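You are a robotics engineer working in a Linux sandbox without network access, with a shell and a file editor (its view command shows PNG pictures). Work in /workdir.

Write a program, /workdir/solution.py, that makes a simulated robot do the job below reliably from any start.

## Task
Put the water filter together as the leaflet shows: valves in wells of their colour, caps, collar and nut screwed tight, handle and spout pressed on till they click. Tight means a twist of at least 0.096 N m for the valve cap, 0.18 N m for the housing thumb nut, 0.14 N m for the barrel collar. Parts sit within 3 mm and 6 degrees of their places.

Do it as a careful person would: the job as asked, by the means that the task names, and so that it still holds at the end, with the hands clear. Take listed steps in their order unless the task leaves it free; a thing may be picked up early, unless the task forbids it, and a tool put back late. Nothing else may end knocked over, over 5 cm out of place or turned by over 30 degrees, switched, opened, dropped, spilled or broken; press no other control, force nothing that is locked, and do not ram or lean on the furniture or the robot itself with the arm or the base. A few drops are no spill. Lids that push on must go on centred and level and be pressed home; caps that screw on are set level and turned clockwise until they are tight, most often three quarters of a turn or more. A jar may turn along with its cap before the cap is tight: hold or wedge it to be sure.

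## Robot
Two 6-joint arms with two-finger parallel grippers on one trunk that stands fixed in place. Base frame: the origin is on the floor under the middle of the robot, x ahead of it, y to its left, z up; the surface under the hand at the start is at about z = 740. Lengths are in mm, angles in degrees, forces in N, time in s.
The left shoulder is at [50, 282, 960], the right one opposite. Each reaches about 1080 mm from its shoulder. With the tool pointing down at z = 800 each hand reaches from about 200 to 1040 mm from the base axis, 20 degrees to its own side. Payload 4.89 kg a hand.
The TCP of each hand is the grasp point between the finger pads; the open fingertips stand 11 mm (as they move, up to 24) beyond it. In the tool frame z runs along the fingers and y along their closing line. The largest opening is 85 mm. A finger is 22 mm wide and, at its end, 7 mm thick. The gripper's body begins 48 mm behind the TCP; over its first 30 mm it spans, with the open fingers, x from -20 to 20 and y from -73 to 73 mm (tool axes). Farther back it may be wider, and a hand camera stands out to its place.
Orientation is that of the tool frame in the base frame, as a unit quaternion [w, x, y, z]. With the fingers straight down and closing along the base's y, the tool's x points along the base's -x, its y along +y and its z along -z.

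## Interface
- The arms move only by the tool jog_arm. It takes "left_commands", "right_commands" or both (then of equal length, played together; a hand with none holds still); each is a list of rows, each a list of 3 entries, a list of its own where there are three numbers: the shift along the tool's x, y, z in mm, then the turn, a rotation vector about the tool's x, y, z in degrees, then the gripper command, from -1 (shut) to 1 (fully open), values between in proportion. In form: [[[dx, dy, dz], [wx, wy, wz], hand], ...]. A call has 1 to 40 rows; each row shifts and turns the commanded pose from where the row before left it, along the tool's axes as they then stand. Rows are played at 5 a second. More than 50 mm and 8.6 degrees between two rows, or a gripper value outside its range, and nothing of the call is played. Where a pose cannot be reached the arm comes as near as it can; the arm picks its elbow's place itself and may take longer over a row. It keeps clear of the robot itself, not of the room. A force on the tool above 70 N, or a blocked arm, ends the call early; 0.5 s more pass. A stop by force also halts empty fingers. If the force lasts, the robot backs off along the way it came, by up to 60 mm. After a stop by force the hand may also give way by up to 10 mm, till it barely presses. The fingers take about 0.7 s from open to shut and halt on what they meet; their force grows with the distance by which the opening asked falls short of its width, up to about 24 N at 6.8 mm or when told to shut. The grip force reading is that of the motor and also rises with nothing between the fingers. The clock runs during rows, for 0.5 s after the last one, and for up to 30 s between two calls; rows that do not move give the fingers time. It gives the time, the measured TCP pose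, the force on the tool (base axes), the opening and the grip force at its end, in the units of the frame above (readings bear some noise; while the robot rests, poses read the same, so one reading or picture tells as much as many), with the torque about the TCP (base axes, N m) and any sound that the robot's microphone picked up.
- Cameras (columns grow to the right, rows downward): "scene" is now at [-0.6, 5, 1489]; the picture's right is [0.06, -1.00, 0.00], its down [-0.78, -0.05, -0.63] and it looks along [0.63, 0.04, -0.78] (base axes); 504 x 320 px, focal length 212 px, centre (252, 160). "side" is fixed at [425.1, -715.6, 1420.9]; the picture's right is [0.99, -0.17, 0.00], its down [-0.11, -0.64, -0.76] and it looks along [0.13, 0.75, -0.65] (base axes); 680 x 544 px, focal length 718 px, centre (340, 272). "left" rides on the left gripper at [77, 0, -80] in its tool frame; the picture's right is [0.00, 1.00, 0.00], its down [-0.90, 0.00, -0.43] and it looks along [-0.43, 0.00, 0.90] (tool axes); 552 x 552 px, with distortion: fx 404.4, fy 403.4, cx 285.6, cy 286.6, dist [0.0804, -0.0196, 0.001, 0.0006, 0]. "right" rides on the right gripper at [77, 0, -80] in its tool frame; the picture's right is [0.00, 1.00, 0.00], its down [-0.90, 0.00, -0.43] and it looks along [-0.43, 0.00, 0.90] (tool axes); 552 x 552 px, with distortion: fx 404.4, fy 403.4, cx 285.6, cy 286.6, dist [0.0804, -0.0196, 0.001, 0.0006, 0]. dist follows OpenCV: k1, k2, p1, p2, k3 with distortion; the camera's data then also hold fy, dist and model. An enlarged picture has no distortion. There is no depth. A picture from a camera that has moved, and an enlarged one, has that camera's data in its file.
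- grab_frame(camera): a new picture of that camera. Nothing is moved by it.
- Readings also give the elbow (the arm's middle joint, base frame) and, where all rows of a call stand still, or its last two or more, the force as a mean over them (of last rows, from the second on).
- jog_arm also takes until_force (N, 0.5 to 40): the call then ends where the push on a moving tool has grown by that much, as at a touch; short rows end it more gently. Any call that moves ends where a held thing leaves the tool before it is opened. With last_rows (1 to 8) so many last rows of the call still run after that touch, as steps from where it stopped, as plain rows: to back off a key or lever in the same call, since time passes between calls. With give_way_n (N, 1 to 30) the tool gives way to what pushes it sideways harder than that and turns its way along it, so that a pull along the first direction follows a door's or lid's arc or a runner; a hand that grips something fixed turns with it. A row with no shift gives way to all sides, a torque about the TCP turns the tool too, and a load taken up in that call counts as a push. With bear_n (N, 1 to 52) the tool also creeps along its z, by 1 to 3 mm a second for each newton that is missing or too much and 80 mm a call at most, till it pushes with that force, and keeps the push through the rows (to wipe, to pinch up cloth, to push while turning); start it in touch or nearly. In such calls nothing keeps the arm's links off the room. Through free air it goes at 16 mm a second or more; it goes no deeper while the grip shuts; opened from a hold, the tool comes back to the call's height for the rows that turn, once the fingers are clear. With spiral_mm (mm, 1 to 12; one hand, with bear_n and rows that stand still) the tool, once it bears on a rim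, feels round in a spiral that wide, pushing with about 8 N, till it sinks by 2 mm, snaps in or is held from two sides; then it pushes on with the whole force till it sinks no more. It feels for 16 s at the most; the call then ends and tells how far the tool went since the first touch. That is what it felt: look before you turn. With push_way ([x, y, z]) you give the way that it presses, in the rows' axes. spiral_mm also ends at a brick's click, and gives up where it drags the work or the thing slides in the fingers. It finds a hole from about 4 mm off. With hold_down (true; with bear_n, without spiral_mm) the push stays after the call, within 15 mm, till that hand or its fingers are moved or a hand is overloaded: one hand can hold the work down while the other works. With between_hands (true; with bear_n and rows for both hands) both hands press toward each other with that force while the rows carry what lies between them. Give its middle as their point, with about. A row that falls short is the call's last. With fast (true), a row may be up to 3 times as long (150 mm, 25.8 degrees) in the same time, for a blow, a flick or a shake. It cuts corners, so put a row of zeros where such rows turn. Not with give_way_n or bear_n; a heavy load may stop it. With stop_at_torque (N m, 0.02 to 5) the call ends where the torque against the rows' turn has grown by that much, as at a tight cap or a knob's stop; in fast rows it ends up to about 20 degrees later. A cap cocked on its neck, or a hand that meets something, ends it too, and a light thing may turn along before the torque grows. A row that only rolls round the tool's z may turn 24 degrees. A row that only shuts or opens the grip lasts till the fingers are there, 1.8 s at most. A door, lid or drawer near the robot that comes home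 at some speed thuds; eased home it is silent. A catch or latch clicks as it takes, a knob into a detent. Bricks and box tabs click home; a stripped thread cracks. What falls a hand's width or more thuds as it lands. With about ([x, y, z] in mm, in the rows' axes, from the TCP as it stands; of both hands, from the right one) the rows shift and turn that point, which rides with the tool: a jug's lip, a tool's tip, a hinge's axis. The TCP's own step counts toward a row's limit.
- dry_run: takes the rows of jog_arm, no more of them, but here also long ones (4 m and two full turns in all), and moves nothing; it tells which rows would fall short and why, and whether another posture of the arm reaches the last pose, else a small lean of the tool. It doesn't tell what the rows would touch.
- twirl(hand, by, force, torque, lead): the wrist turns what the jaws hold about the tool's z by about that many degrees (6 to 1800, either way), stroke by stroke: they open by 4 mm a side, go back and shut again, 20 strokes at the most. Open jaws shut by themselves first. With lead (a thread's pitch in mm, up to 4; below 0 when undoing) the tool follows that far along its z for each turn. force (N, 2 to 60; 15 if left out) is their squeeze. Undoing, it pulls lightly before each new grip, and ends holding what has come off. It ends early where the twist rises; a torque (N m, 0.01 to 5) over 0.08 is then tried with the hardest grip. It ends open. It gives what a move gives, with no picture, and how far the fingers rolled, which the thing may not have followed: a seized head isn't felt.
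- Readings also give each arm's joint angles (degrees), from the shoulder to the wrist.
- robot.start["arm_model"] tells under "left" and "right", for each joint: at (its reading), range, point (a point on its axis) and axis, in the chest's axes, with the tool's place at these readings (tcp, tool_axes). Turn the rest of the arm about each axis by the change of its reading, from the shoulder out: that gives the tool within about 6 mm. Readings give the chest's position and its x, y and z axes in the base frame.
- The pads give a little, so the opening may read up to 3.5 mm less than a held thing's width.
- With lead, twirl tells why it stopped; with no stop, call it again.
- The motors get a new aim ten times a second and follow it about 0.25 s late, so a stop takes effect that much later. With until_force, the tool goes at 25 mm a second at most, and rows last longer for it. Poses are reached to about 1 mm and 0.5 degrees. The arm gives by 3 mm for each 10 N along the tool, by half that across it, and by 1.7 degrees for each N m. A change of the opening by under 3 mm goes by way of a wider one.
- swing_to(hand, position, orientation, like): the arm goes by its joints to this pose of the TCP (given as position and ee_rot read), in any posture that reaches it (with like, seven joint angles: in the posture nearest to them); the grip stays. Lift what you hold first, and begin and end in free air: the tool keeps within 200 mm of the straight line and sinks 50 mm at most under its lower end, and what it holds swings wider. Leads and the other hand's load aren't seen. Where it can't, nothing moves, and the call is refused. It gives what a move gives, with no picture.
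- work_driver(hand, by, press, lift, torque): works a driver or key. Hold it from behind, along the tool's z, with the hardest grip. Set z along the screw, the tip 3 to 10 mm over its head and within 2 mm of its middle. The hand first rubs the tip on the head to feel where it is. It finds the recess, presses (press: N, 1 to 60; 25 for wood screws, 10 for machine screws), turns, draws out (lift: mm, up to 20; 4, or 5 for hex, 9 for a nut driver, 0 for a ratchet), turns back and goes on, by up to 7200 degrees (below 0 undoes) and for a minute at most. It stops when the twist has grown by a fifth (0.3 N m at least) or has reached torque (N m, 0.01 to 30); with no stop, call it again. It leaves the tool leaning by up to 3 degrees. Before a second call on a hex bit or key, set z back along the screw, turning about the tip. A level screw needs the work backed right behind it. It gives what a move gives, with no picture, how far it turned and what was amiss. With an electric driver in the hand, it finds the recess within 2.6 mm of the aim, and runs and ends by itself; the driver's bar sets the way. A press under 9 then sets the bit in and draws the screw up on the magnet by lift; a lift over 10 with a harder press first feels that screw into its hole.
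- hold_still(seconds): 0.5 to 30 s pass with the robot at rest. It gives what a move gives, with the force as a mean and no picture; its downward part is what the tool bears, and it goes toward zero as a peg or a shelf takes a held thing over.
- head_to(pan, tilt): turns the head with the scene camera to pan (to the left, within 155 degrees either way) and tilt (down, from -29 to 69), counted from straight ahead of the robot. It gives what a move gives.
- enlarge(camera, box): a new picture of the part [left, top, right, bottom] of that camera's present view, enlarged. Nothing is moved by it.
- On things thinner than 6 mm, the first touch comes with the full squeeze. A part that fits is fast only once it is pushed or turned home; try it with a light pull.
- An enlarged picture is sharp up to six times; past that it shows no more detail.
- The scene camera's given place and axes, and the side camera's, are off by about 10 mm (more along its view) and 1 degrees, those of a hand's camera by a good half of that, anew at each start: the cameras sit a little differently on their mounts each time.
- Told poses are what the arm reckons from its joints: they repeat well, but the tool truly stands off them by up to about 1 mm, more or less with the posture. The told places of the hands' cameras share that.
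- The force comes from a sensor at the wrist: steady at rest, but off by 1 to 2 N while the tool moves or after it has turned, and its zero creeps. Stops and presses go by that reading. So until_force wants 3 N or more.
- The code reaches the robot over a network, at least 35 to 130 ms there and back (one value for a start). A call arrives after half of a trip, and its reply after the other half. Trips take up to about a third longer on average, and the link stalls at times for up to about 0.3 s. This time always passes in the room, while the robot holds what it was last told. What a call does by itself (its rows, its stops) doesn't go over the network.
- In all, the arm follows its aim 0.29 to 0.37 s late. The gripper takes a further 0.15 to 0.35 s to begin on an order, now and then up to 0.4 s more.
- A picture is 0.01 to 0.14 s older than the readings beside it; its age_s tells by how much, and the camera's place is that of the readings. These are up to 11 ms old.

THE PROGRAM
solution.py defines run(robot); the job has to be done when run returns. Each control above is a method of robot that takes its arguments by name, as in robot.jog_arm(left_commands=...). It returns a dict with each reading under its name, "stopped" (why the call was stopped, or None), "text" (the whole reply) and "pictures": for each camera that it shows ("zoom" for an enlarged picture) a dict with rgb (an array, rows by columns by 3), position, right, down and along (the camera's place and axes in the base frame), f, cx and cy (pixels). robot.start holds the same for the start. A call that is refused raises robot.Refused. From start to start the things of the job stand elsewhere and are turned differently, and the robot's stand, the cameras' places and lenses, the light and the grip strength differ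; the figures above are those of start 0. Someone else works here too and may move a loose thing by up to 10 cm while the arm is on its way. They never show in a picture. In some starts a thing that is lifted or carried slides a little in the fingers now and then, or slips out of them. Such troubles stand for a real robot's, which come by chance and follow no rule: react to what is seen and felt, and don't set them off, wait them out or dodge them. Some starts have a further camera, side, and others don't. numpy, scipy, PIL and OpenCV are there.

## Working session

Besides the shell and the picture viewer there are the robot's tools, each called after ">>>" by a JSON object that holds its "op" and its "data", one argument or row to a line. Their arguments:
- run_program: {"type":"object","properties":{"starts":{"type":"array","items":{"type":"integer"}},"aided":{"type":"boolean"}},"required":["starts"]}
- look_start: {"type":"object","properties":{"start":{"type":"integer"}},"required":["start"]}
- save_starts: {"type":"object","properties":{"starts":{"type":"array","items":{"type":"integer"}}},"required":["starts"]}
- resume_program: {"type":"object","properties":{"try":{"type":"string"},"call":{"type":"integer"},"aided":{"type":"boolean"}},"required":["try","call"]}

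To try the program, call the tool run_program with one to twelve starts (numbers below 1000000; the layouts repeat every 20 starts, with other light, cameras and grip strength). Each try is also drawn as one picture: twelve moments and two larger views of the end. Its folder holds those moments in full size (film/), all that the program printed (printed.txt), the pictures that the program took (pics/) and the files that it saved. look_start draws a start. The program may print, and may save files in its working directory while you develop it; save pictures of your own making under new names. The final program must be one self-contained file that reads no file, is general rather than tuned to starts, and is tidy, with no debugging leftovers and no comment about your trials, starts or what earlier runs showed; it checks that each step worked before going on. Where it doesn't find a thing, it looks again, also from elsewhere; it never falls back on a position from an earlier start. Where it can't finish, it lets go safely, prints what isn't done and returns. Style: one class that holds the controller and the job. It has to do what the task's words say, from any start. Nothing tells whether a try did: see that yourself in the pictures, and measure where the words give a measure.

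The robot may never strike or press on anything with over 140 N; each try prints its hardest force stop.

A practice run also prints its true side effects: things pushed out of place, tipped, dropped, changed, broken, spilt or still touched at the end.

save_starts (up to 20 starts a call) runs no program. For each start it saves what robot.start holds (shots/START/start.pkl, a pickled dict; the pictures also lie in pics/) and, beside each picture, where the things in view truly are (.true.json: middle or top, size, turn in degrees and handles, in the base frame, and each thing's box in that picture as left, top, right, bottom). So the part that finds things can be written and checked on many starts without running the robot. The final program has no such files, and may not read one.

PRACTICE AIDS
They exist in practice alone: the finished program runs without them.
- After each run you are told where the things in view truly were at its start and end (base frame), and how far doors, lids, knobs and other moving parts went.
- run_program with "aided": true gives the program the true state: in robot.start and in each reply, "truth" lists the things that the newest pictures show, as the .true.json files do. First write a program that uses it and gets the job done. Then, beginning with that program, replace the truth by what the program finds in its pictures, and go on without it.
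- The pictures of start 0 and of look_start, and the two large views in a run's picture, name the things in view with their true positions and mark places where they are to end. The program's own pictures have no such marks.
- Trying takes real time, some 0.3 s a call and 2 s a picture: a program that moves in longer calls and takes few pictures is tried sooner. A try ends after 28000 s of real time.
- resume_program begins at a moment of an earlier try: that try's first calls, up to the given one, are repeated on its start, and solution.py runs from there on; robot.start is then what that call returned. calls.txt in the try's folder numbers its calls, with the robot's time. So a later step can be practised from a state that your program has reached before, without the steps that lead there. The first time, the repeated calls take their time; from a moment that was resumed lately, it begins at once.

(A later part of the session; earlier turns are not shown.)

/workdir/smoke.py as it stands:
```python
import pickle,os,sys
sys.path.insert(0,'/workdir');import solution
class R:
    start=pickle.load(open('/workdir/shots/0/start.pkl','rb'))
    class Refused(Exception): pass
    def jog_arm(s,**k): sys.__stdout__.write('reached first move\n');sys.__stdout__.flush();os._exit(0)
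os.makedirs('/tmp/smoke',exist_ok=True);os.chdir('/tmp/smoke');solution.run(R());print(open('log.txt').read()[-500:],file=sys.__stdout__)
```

```bash
cd /workdir && cp -r src /tmp/src_036 && cp solution.py /tmp/solution_036.py && wc -l src/*.py && ls && cat build.sh
```

```text
   86 src/a_geom.py
  158 src/b_parts.py
  221 src/c_edges.py
  202 src/c_hand.py
  217 src/d_find.py
  726 src/e_job.py
 1610 total
ba.py
brief.py
build.sh
cmpmodel.py
col.py
crop.py
det.py
dev.py
ed.py
gm.py
lib0.py
main.py
mech.py
mechlib.py
mont.py
nd2.py
nutdepth.py
nutturn.py
off.py
pf.py
pics
q.py
runs
sec.sh
sf2.py
shapefit.py
shots
smoke.py
solution.py
src
st.sh
start0
stats.py
story.sh
tight.py
tight2.py
v
x5.npy
x5b.npy
z_dev.py
z_exp.py
z_exp2.py
z_ids.py
z_nut.py
z_nut2.py
#!/bin/sh
# build.sh [extra files]: solution.py = src/*.py + extras
cd /workdir && cat src/*.py "$@" > solution.py && python smoke.py
```

```bash
cd /workdir && sed -n 1,420p src/e_job.py
```

```text
# ---------------------------------------------------------------- the job

STILL = ((0, 0, 0), (0, 0, 0))
HIGH = TABLE + 215
BEARING = 2.5
DETOUR = 40.0
SURE = 0.55
SHIFTS = (0, 0, 45, -45, 90, 20, -70)


class Mishap(Exception):
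    """Something did not go as planned."""


def retreat(pose):
    """The way of a hand that has let go: back along the fingers, and up."""
    back = pose @ frame((0, 0, -45))
    return back, at_height(back, max(HIGH + 10, back[2, 3]))


def cheapest(plans):
    return min(plans, key=lambda plan: plan.cost, default=Bag(cost=np.inf))


class FilterJob:
    """Drives the robot through the leaflet."""

    def __init__(self, robot):
        self.robot = robot
        self.now = dict(robot.start)
        self.lens = {hand: make_view(robot.start["pictures"][hand]) for hand in ARMS}
        self.mount = {hand: inverse(self.pose(hand)) @ self.lens[hand].told for hand in ARMS}
        self.opening = dict.fromkeys(ARMS, 85.0)
        self.held = dict.fromkeys(ARMS)
        self.wood, self.calibrated = {}, set()
        self.chart = self.base = None
        self.things, self.done, self.sounds, self.tried = [], [], [], []

    # ------------------------------------------------------------ moving

    def call(self, name, **arguments):
        try:
            reply = getattr(self.robot, name)(**arguments)
        except self.robot.Refused as refusal:
            raise Mishap(f"{name} was refused: {refusal}") from refusal
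        self.now.update(reply)
        self.sounds += [line for line in reply["text"].splitlines() if line.startswith("heard")]
        return reply

    def pose(self, hand):
        w, x, y, z = self.now[f"{hand}_ee_rot"]
        return frame(self.now[f"{hand}_position"], Rotation.from_quat([x, y, z, w]).as_matrix())

    def width(self, hand):
        return self.now[f"{hand}_gripper_width"]

    def jog(self, hand, rows, **options):
        """Plays rows of (shift, turn) or (shift, turn, opening) and sees to it that a held part is still there."""
        commands = []
        for shift, turn, *opening in rows:
            self.opening[hand] = min(85.0, *opening or [self.opening[hand]])
            commands.append([[*map(float, shift)], [*map(float, turn)], float(self.opening[hand] / 42.5 - 1)])
        for first in range(0, len(commands), 40):
            reply = self.call("jog_arm", **{f"{hand}_commands": commands[first:first + 40]}, **options)
            held = self.held[hand]
            if held and (self.width(hand) < 0.5 * held.width or "left the tool" in (reply["stopped"] or "")):
                self.held[hand] = None
                raise Mishap(f"the {held.name} slipped out of the fingers")
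            if reply["stopped"]:
                break
        return reply

    def move(self, hand, *goals, stride=45.0, **options):
        way = between(hand, [self.pose(hand), *goals], stride)
        links = [inverse(a) @ b for a, b in zip(way, way[1:])]
        rows = [(link[:3, 3], turn_of(link[:3, :3])) for link in links]
        if max(np.linalg.norm(turn) for _, turn in rows) > 8.5:
            options["fast"] = True
        reply = self.jog(hand, rows + [STILL], **options)
        if reply["stopped"] or np.linalg.norm(self.pose(hand)[:3, 3] - goals[-1][:3, 3]) > 12:
            raise Mishap(f"the {hand} hand did not get to its place ({reply['stopped'] or 'out of reach'})")

    def grip(self, hand, opening):
        self.jog(hand, [(*STILL, opening)])

    def bodies(self, without=None):
        """Shapes and poses of the base with what is on it, and of the loose parts."""
        return [(assembly(self.done), self.base)] + [(KINDS[thing.name].shape, thing.pose)
                                                     for thing in self.things if thing is not without]

    def heights(self, without=None):
        """A chart of heights: stands and unknown things count as low, the base and the parts are drawn in."""
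        heights = np.float32(12 * self.chart.covered * self.chart.usable)
        plate = cv2.convexHull(cells(carry(self.base, PLATE)).round().astype(np.int32))
        cv2.polylines(heights, [plate], True, 0, 6)
        if without and extent(KINDS[without.name], without.pose)[0] < TABLE + 2:
            for point, radius in zip(*rings(KINDS[without.name].shape)):
                stamp(heights, carry(without.pose, point), radius + 6, 0)
        cv2.fillConvexPoly(heights, plate, DECK)
        posts = [(place, 6) for place in carry(self.base, INLET * (0.97, 0, 1))]
        for body, pose in self.bodies(without):
            posts += [(carry(pose, point) + (0, 0, r * np.hypot(*pose[:2, 2])), r) for point, r in zip(*rings(body))]
        for place, radius in sorted(posts, key=lambda post: post[0][2]):
            stamp(heights, place, radius, place[2] - TABLE)
        return TABLE + np.maximum(heights, self.chart.leaflet)

    def travel(self, hand, goal):
        """Goes to a pose over whatever stands in between, around the leaflet if that is lower."""
        self.park(other(hand))
        start, held, width = self.pose(hand), self.held[hand], max(self.width(hand), self.opening[hand])
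        load = carry(held.pose, bulk(KINDS[held.name], 5)) if held else np.zeros((0, 3))
        heights = cv2.dilate(self.heights(), disc(12))
        near, far = sorted((start, goal), key=lambda pose: pose[0, 3])
        ways = []
        for corner in ([], [frame((near[0, 3], *far[1:3, 3]), far[:3, :3])]):
            way = between(hand, [at_height(pose, 0) for pose in (start, *corner, goal)], 12, 6)
            spots = np.array([np.vstack([arm_points(hand, pose, width), carry(pose, load)]) for pose in way])
            floor = (np.maximum(lookup(heights, cells(spots), False) + 20, TABLE + 50) - spots[..., 2]).max(1)
            floor = np.maximum.accumulate(np.maximum(floor, start[2, 3] if held else HIGH))
            floor = np.r_[floor[2:], floor[-1], floor[-1]]
            ways.append((floor[-1] + 40 * len(corner), [at_height(pose, z) for pose, z in zip(way, floor)]))
        self.move(hand, *min(ways, key=lambda way: way[0])[1], goal, stride=25 if held else 45)

    def soar(self, hand, goal):
        """Goes to a pose that is above everything on the table."""
        start = self.pose(hand)
        back = min(0.0, 780 / gap(start[:3, 3], ARMS[hand]) - 1) * (start[:2, 3] - ARMS[hand])
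        self.move(hand, at_height(start, max(start[2, 3], HIGH)),
                  tool((*start[:2, 3] + back, goal[2, 3]), bearing_of(hand, start)[6]), goal)

    def park(self, hand):
        place = (400, 1.15 * ARMS[hand][1], TABLE + 350)
        if np.linalg.norm(self.pose(hand)[:3, 3] - place) > 20:
            self.soar(hand, tool(place, 0))

    def let_go(self, hand):
        """Opens the fingers a little and draws the hand back and up."""
        self.held[hand] = None
        self.grip(hand, self.width(hand) + (14 if self.opening[hand] == 0 else 0))
        self.move(hand, *retreat(self.pose(hand)), stride=25)

    # ------------------------------------------------------------ looking

    def see(self, hand, points=None):
        """A view from a hand's camera, enlarged to some points if these are given."""
        if points is None:
            picture = self.call("grab_frame", camera=hand)["pictures"][hand]
        else:
            pixels = project(self.lens[hand], carry(inverse(self.pose(hand) @ self.mount[hand]), points))
            full = np.array(self.lens[hand].free.shape[::-1]) - 1
            side = int(np.clip(np.ptp(pixels, axis=0).max(), 100, full.min()))
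            left, top = np.clip((pixels.min(0) + pixels.max(0) - side) / 2, 0, full - side).astype(int).tolist()
            picture = self.call("enlarge", camera=hand, box=[left, top, left + side, top + side])["pictures"]["zoom"]
        view = make_view(picture)
        view.hand, view.tool = hand, self.pose(hand)
        view.pose = view.tool @ self.mount[hand]
        view.free &= 1 - cover(view, view.tool, *finger_hulls(self.width(hand)))
        if hand in self.wood:
            view.colours = colours(view, self.wood[hand])
        return view

    def sweep(self, shift):
        """Pictures of the whole table from above."""
        views = []
        for hand in ARMS:
            self.park(other(hand))
            mine = []
            for x, y, pitch in ((700, 370, 14), (700, 90, 14), (450, 90, 25), (450, 370, 25)):
                place = (x - abs(shift), np.sign(ARMS[hand][1]) * (y + shift), TABLE + 350)
                self.soar(hand, tool(place, 0, pitch - abs(shift) / 6))
                mine.append(self.see(hand))
            self.wood[hand] = np.median([wood_tint(view) for view in mine], axis=0)
            for view in mine:
                view.colours = colours(view, self.wood[hand])
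            views += mine
        return views

    def surround(self, points):
        """Enlarged views of some points from all sides."""
        place, views = points.mean(0), []
        hand = min(ARMS, key=lambda hand: gap(place, ARMS[hand]))
        self.opening[hand], margins = 85.0, self.margins()
        for turn in (-135, -45, 45, 135):
            pose = tool((*place[:2], HIGH + 20), easy_yaw(hand, place) + turn) @ frame((50, 0, 0))
            if self.clears(hand, pose, margins) and not self.crowding(pose, 85, margins):
                self.travel(hand, pose)
                views.append(self.see(hand, points))
        return views

    def spot_base(self, view, guess):
        """The base's fit in one view, within a finger's width of a guess."""
        body, span = assembly(self.done), spread(28, 2)
        tried = [slide([view], body, guess @ upright(0, 0, 0, yaw), lattice(span, span, spread(16, 4)), 2)
                 for yaw in spread(4, 2)]
        return refine([view], body, best_of(tried).pose, (5, 5, 5, 0, 0, 3), 6)

    def find_base(self, views):
        body, places = assembly(self.done), guess_base(chart_table(views)) + [self.base] * (self.base is not None)
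        best = best_of(self.spot_base(view, guess) for guess in places for view in views
                       if edges_in(view, body, inverse(view.pose) @ guess).share > 0.6)
        if best.match < 0.35:
            raise Mishap("the filter base was not seen")
        self.base = at_height(best.pose, TABLE)
        if len(self.calibrated) == len(ARMS):
            self.base = refine(views, body, self.base, (3, 3, 0, 0, 0, 2)).pose

    def calibrate(self, hand):
        """Measures how the hand's camera really sits, from pictures of the base taken all round it."""
        self.park(other(hand))
        place = self.base[:2, 3]
        self.soar(hand, within_reach(hand, tool((*place, TABLE + 320), easy_yaw(hand, place), 20)))
        views = [self.see(hand)]
        for yaw, height in ((80, 190), (0, 190), (-80, 190), (-80, 310)):
            self.move(hand, within_reach(hand, tool((*place, TABLE + height), yaw)))
            views.append(self.see(hand))
        self.solve_mount(hand, views)
        self.calibrated.add(hand)

    def solve_mount(self, hand, views):
        body, seen = assembly([]), [self.spot_base(view, self.base).pose for view in views]
        rough = np.linalg.lstsq(np.vstack([np.c_[-view.pose[:3, :3], np.eye(3, 2)] for view in views]),
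                                np.hstack([pose[:3, 3] - (0, 0, TABLE) for pose in seen]), rcond=None)[0]

        def sight(view):
            return view, body, lambda x: inverse(view.pose @ frame(x[:3], spin(x[3:6]))) @ upright(*x[6:])

        found = fit([sight(view) for view in views], [*rough[:3], 0, 0, 0, *rough[3:], TABLE, heading(seen[2])],
                    [5, 5, 5, 1, 1, 1, 6, 6, 0.01, 2], (14, 10, 8, 6, 4, 3, 2.5))
        if found.match < 0.5:
            raise Mishap(f"the {hand} camera could not be measured")
        self.mount[hand] = self.mount[hand] @ frame(found.x[:3], spin(found.x[3:6]))
        self.base = upright(*found.x[6:])

    def missing(self):
        """Names of the parts that are still to be fitted and whose places are not known."""
        names = [one.name for one in STEPS[len(self.done):]]
        for thing in self.things:
            names.remove(thing.name)
        return names

    def take_stock(self, views):
        """Lists the parts as they are laid out."""
        fits = [(name, found) for name in KINDS for found in find_standing(views, KINDS[name], self.chart, self.base)]
        for name, found in sorted(fits, key=lambda pair: -pair[1].match):
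            apart = all(gap(found.pose[:3, 3], thing.pose[:3, 3]) > 15 for thing in self.things)
            if found.match > 0.45 and apart and name in self.missing():
                self.things.append(Bag(name=name, pose=found.pose))

    def keep_unmoved(self, views):
        """Forgets the parts that are no longer seen in their places."""
        fits = [judge(views, KINDS[thing.name], thing.pose, (1, 1, 0, 0, 0, 1), 2) for thing in self.things]
        self.things = [thing for thing, found in zip(self.things, fits)
                       if found.match > 0.42 and np.linalg.norm(found.x[:2]) < 2.5]

    def unexplained(self, view):
        """A view with the leaflet and the known things masked out."""
        leaflet = sum(charted(view, self.chart.leaflet > height, height) for height in range(0, 270, 15))
        solid, whole = (np.uint8(leaflet + sum(silhouette(view, *body, flats) for body in self.bodies()) == 0)
                        for flats in (False, True))
        left = {name: mask & cv2.erode(whole, np.ones((5, 5))) for name, mask in view.colours.items()}
        return Bag(**{**vars(view), "free": view.free & solid, "colours": left})

    def note(self, name, found):
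        """Lists a part if its fit is good enough."""
        if found.match > 0.4:
            self.things.append(Bag(name=name, pose=settled(KINDS[name], found.pose)))

    def make_out(self, views, kind, pose):
        """The best fit of a loose part in close views of where it is thought to be."""
        views = [self.unexplained(view) for view in views]
        if not views:
            return best_of([])
        best = best_of([judge(views, kind, pose), *find_strayed(views, kind, self.chart, self.base)])
        if best.match < SURE + 0.1:
            place = meeting_place(views, kind, self.chart, self.base, carry(pose, kind.shape.middle))
            best = best_of([best, find_propped(views, kind, place)])
        return Bag(match=best.match, pose=right_way_round(views, kind, best).pose)

    def examine(self, name, pose):
        return self.make_out(self.surround(carry(pose, bulk(KINDS[name], margin=25))), KINDS[name], pose)

    def look_on_site(self, one):
        """Lists a step's part if it sits anywhere between the top of its site and its seat, or leans there."""
        kind, fits = one.kind, []
        views = self.surround(np.vstack([carry(self.site(one, level), bulk(kind, margin=15))
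                                         for level in (one.seat, one.top)]))
        for level in np.arange(one.seat, one.top + 3, 3) if views else []:
            body = Bag(**{**vars(kind.shape), "hiders": [
                (x - SITES[one.site][0], [(r, z - DECK - level) for r, z in profile])
                for x, profile in assembly(self.done).lathes]})
            fits.append(judge(views, kind, self.site(one, level), (1.5, 1.5, 2, 3, 3, 3), 3, body))
        if best_of(fits).match < SURE:
            loose = self.make_out(views, kind, self.site(one, (one.seat + one.top) / 2))
            fits += [loose] * int(loose.match > SURE)
        self.note(one.name, best_of(fits))

    def search(self, views, name):
        """Looks for a part that has been moved or has fallen, among what the known things do not explain."""
        kind, places, fits = KINDS[name], [], []
        for found in find_strayed([self.unexplained(view) for view in views], kind, self.chart, self.base):
            middle = carry(found.pose, kind.shape.middle)
            if found.match < 0.2 or len(fits) == 3 or best_of(fits).match > SURE:
                break
            if all(gap(middle, place) > 30 for place in places):
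                places.append(middle)
                fits.append(self.examine(name, found.pose))
        self.note(name, best_of(fits))

    def survey(self, one, shift):
        """Finds the base and all parts that are still loose; a part in a hand is put down on the way."""
        views = self.sweep(shift)
        self.find_base(views)
        for hand in ("right", "left"):
            if hand not in self.calibrated:
                self.calibrate(hand)
        for view in views:
            view.pose = view.tool @ self.mount[view.hand]
        first, self.chart = self.chart is None, chart_table(views)
        if first:
            self.take_stock(views)
        else:
            self.keep_unmoved(views)
        for hand in ARMS:
            if self.held[hand]:
                self.set_aside(hand)
        if one.name in self.missing():
            self.look_on_site(one)
        for name in self.missing():
            self.search(views, name)

    def check_scene(self, view):
        """Makes sure that nothing in view has been moved."""
        for body, pose in self.bodies():
            mask = silhouette(view, body, pose)
            if mask.any() and view.colours["wood"][mask > 0].mean() > 0.85:
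                found = refine([view], body, pose, (1, 1, 0, 0, 0, 0))
                if found.share > 0.95 and found.match < 0.2:
                    raise Mishap("something is no longer where it was")

    def site(self, one, height):
        """The pose of a step's part with its bottom at a height over the deck."""
        return self.base @ frame((SITES[one.site][0], 0, DECK + height))

    def on_site(self, one, pose):
        return gap(pose[:3, 3], self.site(one, 0)[:3, 3]) < 8 and tilt_of(pose) < 12

    # ------------------------------------------------------------ fetching

    def margins(self, without=None):
        """The chart of heights as it is, and grown by a little, by more and by much."""
        heights = self.heights(without)
        return [cv2.dilate(heights, disc(side)) + top for side, top in ((0, 0), (3, 1), (9, 3), (21, 6))]

    def crowding(self, pose, opening, margins, shifts=(0, 0, 0)):
        """How much of the hand would be in things, or close to them, at a pose or at some shifts of it."""
        spots = carry(pose, hand_points(round(opening))) + np.asarray(shifts)[..., None, :]
        return sum(weight * np.clip(lookup(chart, cells(spots), False) - spots[..., 2], 0, 5).sum(-1)
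                   for chart, weight in zip(margins, (2, 0.5, 0.1, 0.01)))

    def clears(self, hand, pose, margins):
        """Whether an arm can come down to a pose with its wrist clear of all things and of a wall behind the table."""
        wrist = wrist_points(hand, pose)
        return (all(reaches(hand, each) for each in (pose, at_height(pose, HIGH), retreat(pose)[1]))
                and (lookup(margins[-1], cells(wrist), False) + 8 < wrist[:, 2]).all()
                and max(*wrist[:, 0] + 30, carry(pose, hand_points(85))[:, 0].max() + 15) < self.chart.edge)

    def plan(self, one, thing, pose, grasp, width, slack, cost, margins):
        """A grasp as a plan for each hand that can take it; one like a grasp already tried costs more."""
        site = self.site(one, 230)[:3, 3]
        cost += sum(60 for tried in self.tried if gap(tried[:3, 3], grasp[:3, 3]) < 30
                    and np.linalg.norm(turn_of(tried[:3, :3].T @ grasp[:3, :3])) < 28)
        for hand in ARMS:
            if self.clears(hand, grasp, margins):
                effort = max(gap(grasp[:3, 3], ARMS[hand]), gap(site, ARMS[hand])) / 100
                yield Bag(cost=cost + effort + abs(wrist_turn(hand, grasp)) / 300, hand=hand, thing=thing, pose=pose,
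                          grasp=grasp, width=width, opening=min(width + slack, 85.0))

    def ready_plans(self, one, thing):
        """Plans to take a standing part so that it can go straight to its site."""
        kind, margins, site = one.kind, self.margins(without=thing), self.site(one, 230)[:3, 3]
        for grasp in top_grasps(kind, thing.pose) if tilt_of(thing.pose) < 12 else []:
            askew = 10 * abs((inverse(grasp) @ thing.pose)[1, 0]) * len(kind.shape.tubes)
            cost = self.crowding(grasp, kind.width + 16, margins) + 180 - tilt_of(grasp) + askew
            yield from (plan for plan in self.plan(one, thing, thing.pose, grasp, kind.width, 16, cost, margins)
                        if reaches(plan.hand, tool(site, easy_yaw(plan.hand, site))))

    def moving_plans(self, one, thing):
        """Plans to take a part in any way, to carry it to where there is room and if possible to stand it up."""
        kind, margins = one.kind, self.margins(without=thing)
        for pose, axes, width, places, costs in any_grasps(kind, thing.pose):
            turn = frame(axes=axes)
            held = inverse(turn) @ pose
            costs = costs + (tilt_of(tool((0, 0, 0), 0, resting_pitch(kind, held)) @ held) / 5
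                             + (180 - tilt_of(axes)) / 30 + 6 * abs(axes[2, 1]))
            way = places[:, None] + np.outer((0, 20, 60) if abs(axes[2, 1]) > 0.1 else [0], way_out(turn))
            for slack, risk in ((16, 0), (8, 4)):
                total = costs + risk + self.crowding(turn, width + slack, margins, way).max(1)
                grasp = frame(places[total.argmin()], axes)
                yield from self.plan(one, thing, pose, grasp, width, slack, total.min(), margins)

    def pick(self, plan):
        """Takes hold of a part, after a look from high up and one from close by."""
        hand, thing, grasp = plan.hand, plan.thing, plan.grasp
        kind, out = KINDS[thing.name], way_out(plan.grasp)
        depth = extent(kind, plan.pose)[1] - carry(grasp, lattice((-11, 11), [0], [tips(plan.width)]))[:, 2].min()
        above = frame((depth + 25) * out) @ grasp
        self.opening[hand] = 85.0
        self.travel(hand, at_height(above, max(HIGH, above[2, 3])))
        self.check_scene(self.see(hand))
        self.things = [rest for rest in self.things if rest is not thing]
        self.tried.append(grasp)
        self.opening[hand] = plan.opening
        self.move(hand, above)
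        view = self.see(hand, carry(plan.pose, bulk(kind, margin=10)))
        found = refine_part([view], kind, plan.pose, (3, 3, 0, 0, 0, 3))
        if found.match < 0.25:
            raise Mishap(f"the {thing.name} is no longer where it was")
        grasp = frame((*found.x[:2], 0)) @ grasp
        self.move(hand, frame((depth + 10) * out) @ grasp, grasp, stride=5, until_force=10)
        self.grip(hand, 0)
```

```bash
cd /workdir && sed -n 420,726p src/e_job.py
```

```text
        self.grip(hand, 0)
        if not -6 < self.width(hand) - plan.width < 4 or self.width(hand) < 2:
            raise Mishap(f"the fingers did not get hold of the {thing.name}")
        self.held[hand] = Bag(name=thing.name, width=self.width(hand),
                              pose=squared(inverse(self.pose(hand)) @ found.pose))

    def free_spot(self, hand):
        """The tool's pose for setting the held part down where there is room to take it up again."""
        held, margins, best = self.held[hand], self.margins(), (np.inf, None)
        kind = KINDS[held.name]
        rest = tool((0, 0, 0), 0, resting_pitch(kind, held.pose))
        corners = carry(rest, lattice((-11, 11), [0], [tips(held.width) + 1]))
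        rest = raised(rest, TABLE - min(extent(kind, rest @ held.pose)[0], *corners[:, 2]))
        room = CELL * cv2.distanceTransform((margins[0] == TABLE) & self.chart.usable, cv2.DIST_L2, 3)
        spots = lattice(range(330, 880, 40), spread(480, 40), [0])
        for spot, space in zip(spots, lookup(room, cells(spots), False)):
            for yaw in range(0, 360, 30) if space > kind.radius + 25 else []:
                poses = [upright(*spot, yaw) @ rest]
                if tilt_of(rest @ held.pose) > 12:
                    poses.append(tool(spot + (0, 0, TABLE + 25), aim_of(poses[0] @ held.pose), 50))
                if all(self.clears(hand, each, margins) for each in poses):
                    shared = reaches(other(hand), tool((*spot[:2], HIGH), easy_yaw(other(hand), spot)))
                    cost = (sum(self.crowding(each, held.width + 16, margins) for each in poses)
                            + max(0, abs(wrist_turn(hand, poses[-1])) - 120) / 10 + max(0, 110 - space) / 10
                            + gap(spot, self.pose(hand)[:3, 3]) / 300 + 2 * (not shared))
                    best = min(best, (cost, poses[0]), key=lambda pair: pair[0])
        if best[1] is None:
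            raise Mishap(f"there is no room to put the {held.name} down")
        return best[1]

    def set_aside(self, hand):
        """Puts the held part down on a free spot of the table, as upright as the grasp allows."""
        held, goal = self.held[hand], self.free_spot(hand)
        self.travel(hand, raised(goal, 25))
        floor = (goal @ held.pose)[2, 3] - TABLE - DECK
        self.sink(hand, floor - 6, 4, [floor, floor - 5])
        pose = on_table(KINDS[held.name], self.pose(hand) @ held.pose)
        self.let_go(hand)
        if tilt_of(pose) < 12:
            self.things.append(Bag(name=held.name, pose=settled(KINDS[held.name], pose)))
        else:
            self.note(held.name, self.examine(held.name, pose))

    def fetch(self, one):
        """Takes a step's part, a stray one first, into a hand that reaches its site, and tells which hand."""
        for _ in range(5):
            things = [thing for thing in self.things if thing.name == one.name]
            strays = [thing for thing in things if tilt_of(thing.pose) > 12 or thing.pose[2, 3] > TABLE + DECK - 4]
            plan = ready = cheapest(plan for thing in strays or things for plan in self.ready_plans(one, thing))
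            if ready.cost > DETOUR and not any(self.on_site(one, thing.pose) for thing in things):
                moving = cheapest(plan for thing in strays or things for plan in self.moving_plans(one, thing))
                plan = moving if moving.cost + DETOUR < ready.cost else ready
            if plan.cost == np.inf:
                raise Mishap(f"no {one.name} was found within reach")
            self.pick(plan)
            if plan is not ready or not self.on_site(one, plan.pose):
                self.move(plan.hand, frame(25 * way_out(plan.grasp)) @ self.pose(plan.hand), stride=10)
            if plan is ready:
                self.tried.clear()
                return plan.hand
            self.set_aside(plan.hand)
        raise Mishap(f"the {one.name} could not be stood up")

    # ------------------------------------------------------------ fitting

    def working_yaw(self, hand, one):
        """A yaw of the hand that keeps the fingers off the site's neighbours and the camera's view clear."""
        place, along = self.site(one, 0)[:3, 3], heading(self.base)
        if one.kind.shape.tubes:
            return along - heading(DOWN @ self.held[hand].pose[:3, :3])
        offsets = {"red well": (40, 0, -30), "blue well": (220, 140)}.get(one.site, (140, -140, 40, -40))
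        yaws = [along + offset for offset in offsets if abs(wrap(along + offset - easy_yaw(hand, place))) < 160]
        return yaws[0] if "well" in one.site else min(yaws, key=lambda yaw: abs(wrap(yaw)))

    def holding_at(self, hand, one, level):
        """The tool's pose that has the held part upright over its site, at a level."""
        held, place = self.held[hand].pose, self.site(one, level)[:3, 3]
        axes = tool(place, self.working_yaw(hand, one))[:3, :3]
        axes = spin(np.degrees(np.cross(axes @ held[:3, 2], (0, 0, 1)))) @ axes
        return frame(place - axes @ held[:3, 3], axes)

    def level(self, hand):
        """Height of the held part's bottom over the deck."""
        return (self.pose(hand) @ self.held[hand].pose)[2, 3] - TABLE - DECK

    def measure_hold(self, hand, view):
        """Finds how the part sits in the fingers, in which it may have slid or tilted."""
        held, kind = self.held[hand], KINDS[self.held[hand].name]
        view = Bag(**{**vars(view), "pose": self.mount[hand], "free": view.free | bool(kind.shape.tubes)})
        shifts = lattice(spread(6, 1), [0], np.arange(-4, 18))
        tried = [slide([view], kind.shape, frame(axes=spin((0, tilt, 0))) @ held.pose, shifts, 0.8)
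                 for tilt in spread(12, 3)]
        fits = [refine_part([view], kind, pose, (1.5, 1, 1.5, 0, tilt, 3 * len(kind.shape.tubes)))
                for pose, tilt in ((held.pose, 0), (held.pose, 2), (best_of(tried).pose, 2))]
        found = max(fits, key=lambda each: each.match + 0.15 * (each is fits[0]))
        if found.match < 0.25:
            raise Mishap(f"the {held.name} could not be made out in the fingers")
        held.pose = found.pose

    def offer(self, hand, one):
        """Brings the held part right over its site, measuring both in one picture."""
        kind = one.kind
        self.travel(hand, self.holding_at(hand, one, one.top + 22) @ frame((-0.8 * kind.radius, 0, 0)))
        view = self.see(hand, np.vstack([carry(self.site(one, one.top - 8), lattice(*[(-20, 20)] * 3)),
                                         carry(self.pose(hand) @ self.held[hand].pose, bulk(kind))]))
        self.measure_hold(hand, view)
        view.free &= 1 - cv2.dilate(silhouette(view, kind.shape, view.tool @ self.held[hand].pose), np.ones((9, 9)))
        found = refine([view], assembly(self.done, one.site), self.base, (2, 2, 0, 0, 0, 0), 4)
        if found.match < 0.25:
            raise Mishap(f"the {one.site} is not where it was")
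        self.base = found.pose
        self.move(hand, self.holding_at(hand, one, one.top + 8))

    def settle(self, hand, one):
        """Nudges the hand until the held part is within a hair of its site's axis."""
        for _ in range(4):
            miss = (self.site(one, self.level(hand)) - self.pose(hand) @ self.held[hand].pose)[:3, 3]
            if np.linalg.norm(miss) < 0.35:
                return
            self.jog(hand, [(0.7 * miss @ self.pose(hand)[:3, :3], (0, 0, 0))])

    def sink(self, hand, goal, force, gates):
        """Lowers the held part toward a level, slowly at the gates, until it pushes with a force."""
        level, rows = self.level(hand), []
        down = -self.pose(hand)[2, :3]
        while level > goal + 0.05:
            stride = 1.2 if any(-2 < level - gate < 6 for gate in gates) else 4.5
            rows.append((down * min(stride, level - goal), (0, 0, 0)))
            level -= stride
        self.jog(hand, rows + [STILL], until_force=force)

    def lower(self, hand, one, goal, enough):
        """Sinks the part until it is low enough, feeling round for the mouth wherever it catches."""
        force, stalls = 5, 0
        while self.level(hand) > enough:
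            before = self.level(hand)
            self.sink(hand, goal, force, [*one.gates, one.seat])
            if self.level(hand) > max(enough, before - 1.5):
                stalls += 1
                if stalls > 3:
                    raise Mishap(f"the {one.name} does not go onto the {one.site}")
                self.jog(hand, [STILL] * 2, bear_n=8, spiral_mm=1.5 + stalls)
                if self.level(hand) > max(enough, before - 3):
                    points = carry(self.pose(hand) @ self.held[hand].pose, bulk(one.kind, margin=12))
                    self.measure_hold(hand, self.see(hand, points))
            force = 8

    def insert(self, hand, one):
        """Lowers the part to where it is let go, screwed or pressed."""
        for gate in one.gates:
            if self.level(hand) > gate - 1:
                self.lower(hand, one, gate + 3, gate + 5)
                self.settle(hand, one)
        goal = one.free_at or one.seat + (one.thread.pitch * one.thread.turns if one.thread else 0)
        self.lower(hand, one, goal - (0 if one.free_at else 2), one.top - 3 if one.snaps else goal + 1.5)

    def press(self, hand, one):
        """Pushes the held part down, harder each time, until it clicks."""
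        for force in (10, 20, 30, 40):
            if any("snap" in sound or "click" in sound for sound in self.sounds):
                return
            self.sink(hand, one.seat - 2 - 0.3 * force, force, [one.seat, one.seat - 8])
        if self.level(hand) > one.seat + 1.5:
            raise Mishap(f"the {one.name} does not click home")

    def stroke_range(self, hand, one):
        """The wrist's turn at the start of a stroke, and its length; at the wells the fingers keep off the barrel."""
        if "well" not in one.site:
            return 160, 320
        askew = (bearing_of(hand, self.pose(hand))[6] - heading(self.base) + 90) % 180 - 90
        middle = wrist_turn(hand, self.pose(hand)) - askew
        return min(middle + 44, 165), min(middle + 44, 165) - max(middle - 44, -165)

    def twist(self, hand, one, rows, limit):
        """Plays rows that turn the gripped part, and tells the twist at their end, or the limit that stopped them."""
        reply = self.jog(hand, rows, stop_at_torque=limit)
        if abs(self.width(hand) - one.kind.width) > 5 or reply["stopped"] and "torque" not in reply["stopped"]:
            raise Mishap(f"the fingers lost the {one.name} while turning it")
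        return limit if reply["stopped"] else reply[f"{hand}_ft_torque"][2]

    def regrip(self, hand, one, start, left):
        """Takes a new hold, with the wrist at a stroke's start, of a part that has some degrees left to go."""
        pose, kind = self.pose(hand), one.kind
        height = self.site(one, one.seat + one.thread.pitch * left / 360 + kind.hold + tips(kind.width))[2, 3]
        self.jog(hand, [(*STILL, kind.width + 11), advancing(pose[2, 3] - height),
                        *rolling(wrist_turn(hand, pose) - start), (*STILL, 0)])

    def screw(self, hand, one, left):
        """Runs the held part some degrees down its thread, to shortly before its end, and tightens it."""
        middle = carry(self.pose(hand) @ self.held[hand].pose, (0, 0, one.kind.hold + tips(one.kind.width)))
        self.held[hand] = None
        self.grip(hand, one.kind.width + 11)
        self.move(hand, tool(middle, bearing_of(hand, self.pose(hand))[6]))
        start, span = self.stroke_range(hand, one)
        for _ in range(40):
            if left < 50:
                break
            self.regrip(hand, one, start, left)
            stroke = rolling(min(span, left - 40), one.thread.pitch)
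            self.twist(hand, one, [advancing(BEARING), *stroke, STILL, advancing(-BEARING)], 0.3 + span / 1000)
            left -= start - wrist_turn(hand, self.pose(hand))
        self.tighten(hand, one, start, span)

    def wring(self, hand, one, angle):
        """Turns the gripped part in small steps, no further than till it is firm; tells the greatest twist."""
        twists = [0.0]
        while angle > 0 and twists[-1] < one.thread.firm:
            turn = min(angle, one.thread.nudge if twists[-1] > one.thread.tight else 4)
            twists.append(self.twist(hand, one, rolling(turn), 1.0))
            angle -= turn
        return max(twists)

    def tighten(self, hand, one, start, span):
        """Turns on until the part is firm; fingers that slip before that make the more strokes the weaker they are."""
        peaks = []
        for count in range(18):
            back = 7 * (count % 4)
            self.regrip(hand, one, start - back, 0)
            peaks.append(self.wring(hand, one, min(span - back, 60)))
            if peaks[-1] >= one.thread.firm or sum(max(peak - one.thread.tight, 0) for peak in peaks) > 2:
                break
        if max(peaks[-2:]) < one.thread.tight + 0.03:
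            raise Mishap(f"the {one.name} does not get tight")

    def inspect(self, hand, one):
        """Looks whether a step's part has stayed in its seat, and where the base now is."""
        view = self.see(hand)
        found = refine([view], assembly(self.done + [one]), self.base, (3, 3, 0, 0, 0, 2), 6)
        if found.match > 0.3:
            self.base = found.pose
        found = refine([view], assembly(self.done + [one], one), self.base, (0.3, 0.3, 2, 0, 0, 0))
        if found.match < 0.22 or not -4.5 < found.x[2] < 3:
            raise Mishap(f"the {one.name} was not seen in its seat")

    def install(self, one):
        """Does a step of the leaflet; a part that is already on its site is taken on from there."""
        there = [thing for thing in self.things if thing.name == one.name and self.on_site(one, thing.pose)]
        above = there[0].pose[2, 3] - self.site(one, one.seat)[2, 3] if there else np.inf
        if above < 2 and not (one.thread or one.snaps):
            self.things = [thing for thing in self.things if thing is not there[0]]
            return
        hand = self.fetch(one)
        if not self.on_site(one, self.pose(hand) @ self.held[hand].pose):
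            above = np.inf
            self.offer(hand, one)
            self.sounds.clear()
        self.insert(hand, one)
        if one.thread:
            self.screw(hand, one, 360 * min(one.thread.turns, (above - 0.5) / one.thread.pitch))
        if one.snaps:
            self.press(hand, one)
        self.let_go(hand)
        self.inspect(hand, one)

    # ------------------------------------------------------------ the whole

    def back_out(self, one):
        """Raises the hands after a mishap; a part that is well onto its site, or may be fast on it, is left there."""
        caught = one.top + 5 if one.thread or one.snaps else one.gates[0] - 3
        for hand in ARMS:
            pose, held = self.pose(hand), self.held[hand]
            with suppress(Mishap):
                if held and not (self.on_site(one, pose @ held.pose) and self.level(hand) < caught):
                    self.move(hand, at_height(pose, max(pose[2, 3], HIGH + 40)), stride=15)
                elif held or pose[2, 3] < HIGH - 5:
                    self.let_go(hand)
            if not self.held[hand]:
                self.opening[hand] = 85.0

    def persist(self, one):
        """Tries a step until it has worked, with a new look at the table, from elsewhere, after each mishap."""
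        for attempt, shift in enumerate(SHIFTS):
            try:
                if attempt:
                    self.back_out(one)
                if attempt or self.chart is None:
                    self.survey(one, shift)
                self.install(one)
                return True
            except Mishap as mishap:
                print(f"{one.name}: {mishap}")
        return False

    def clear_hands(self, one):
        """Puts down what a hand still holds and takes both hands away from the work."""
        try:
            self.back_out(one)
            for hand in ARMS:
                if self.held[hand]:
                    self.set_aside(hand)
            for hand in ARMS:
                self.park(hand)
        except Mishap as mishap:
            print(f"The hands could not be cleared: {mishap}")

    def work(self):
        for one in STEPS:
            self.sounds.clear()
            if not self.persist(one):
                print("Not done:", ", ".join(f"{rest.name} on the {rest.site}" for rest in STEPS[len(self.done):]))
                break
            self.done.append(one)
        self.clear_hands(one)


def run(robot):
    FilterJob(robot).work()
```

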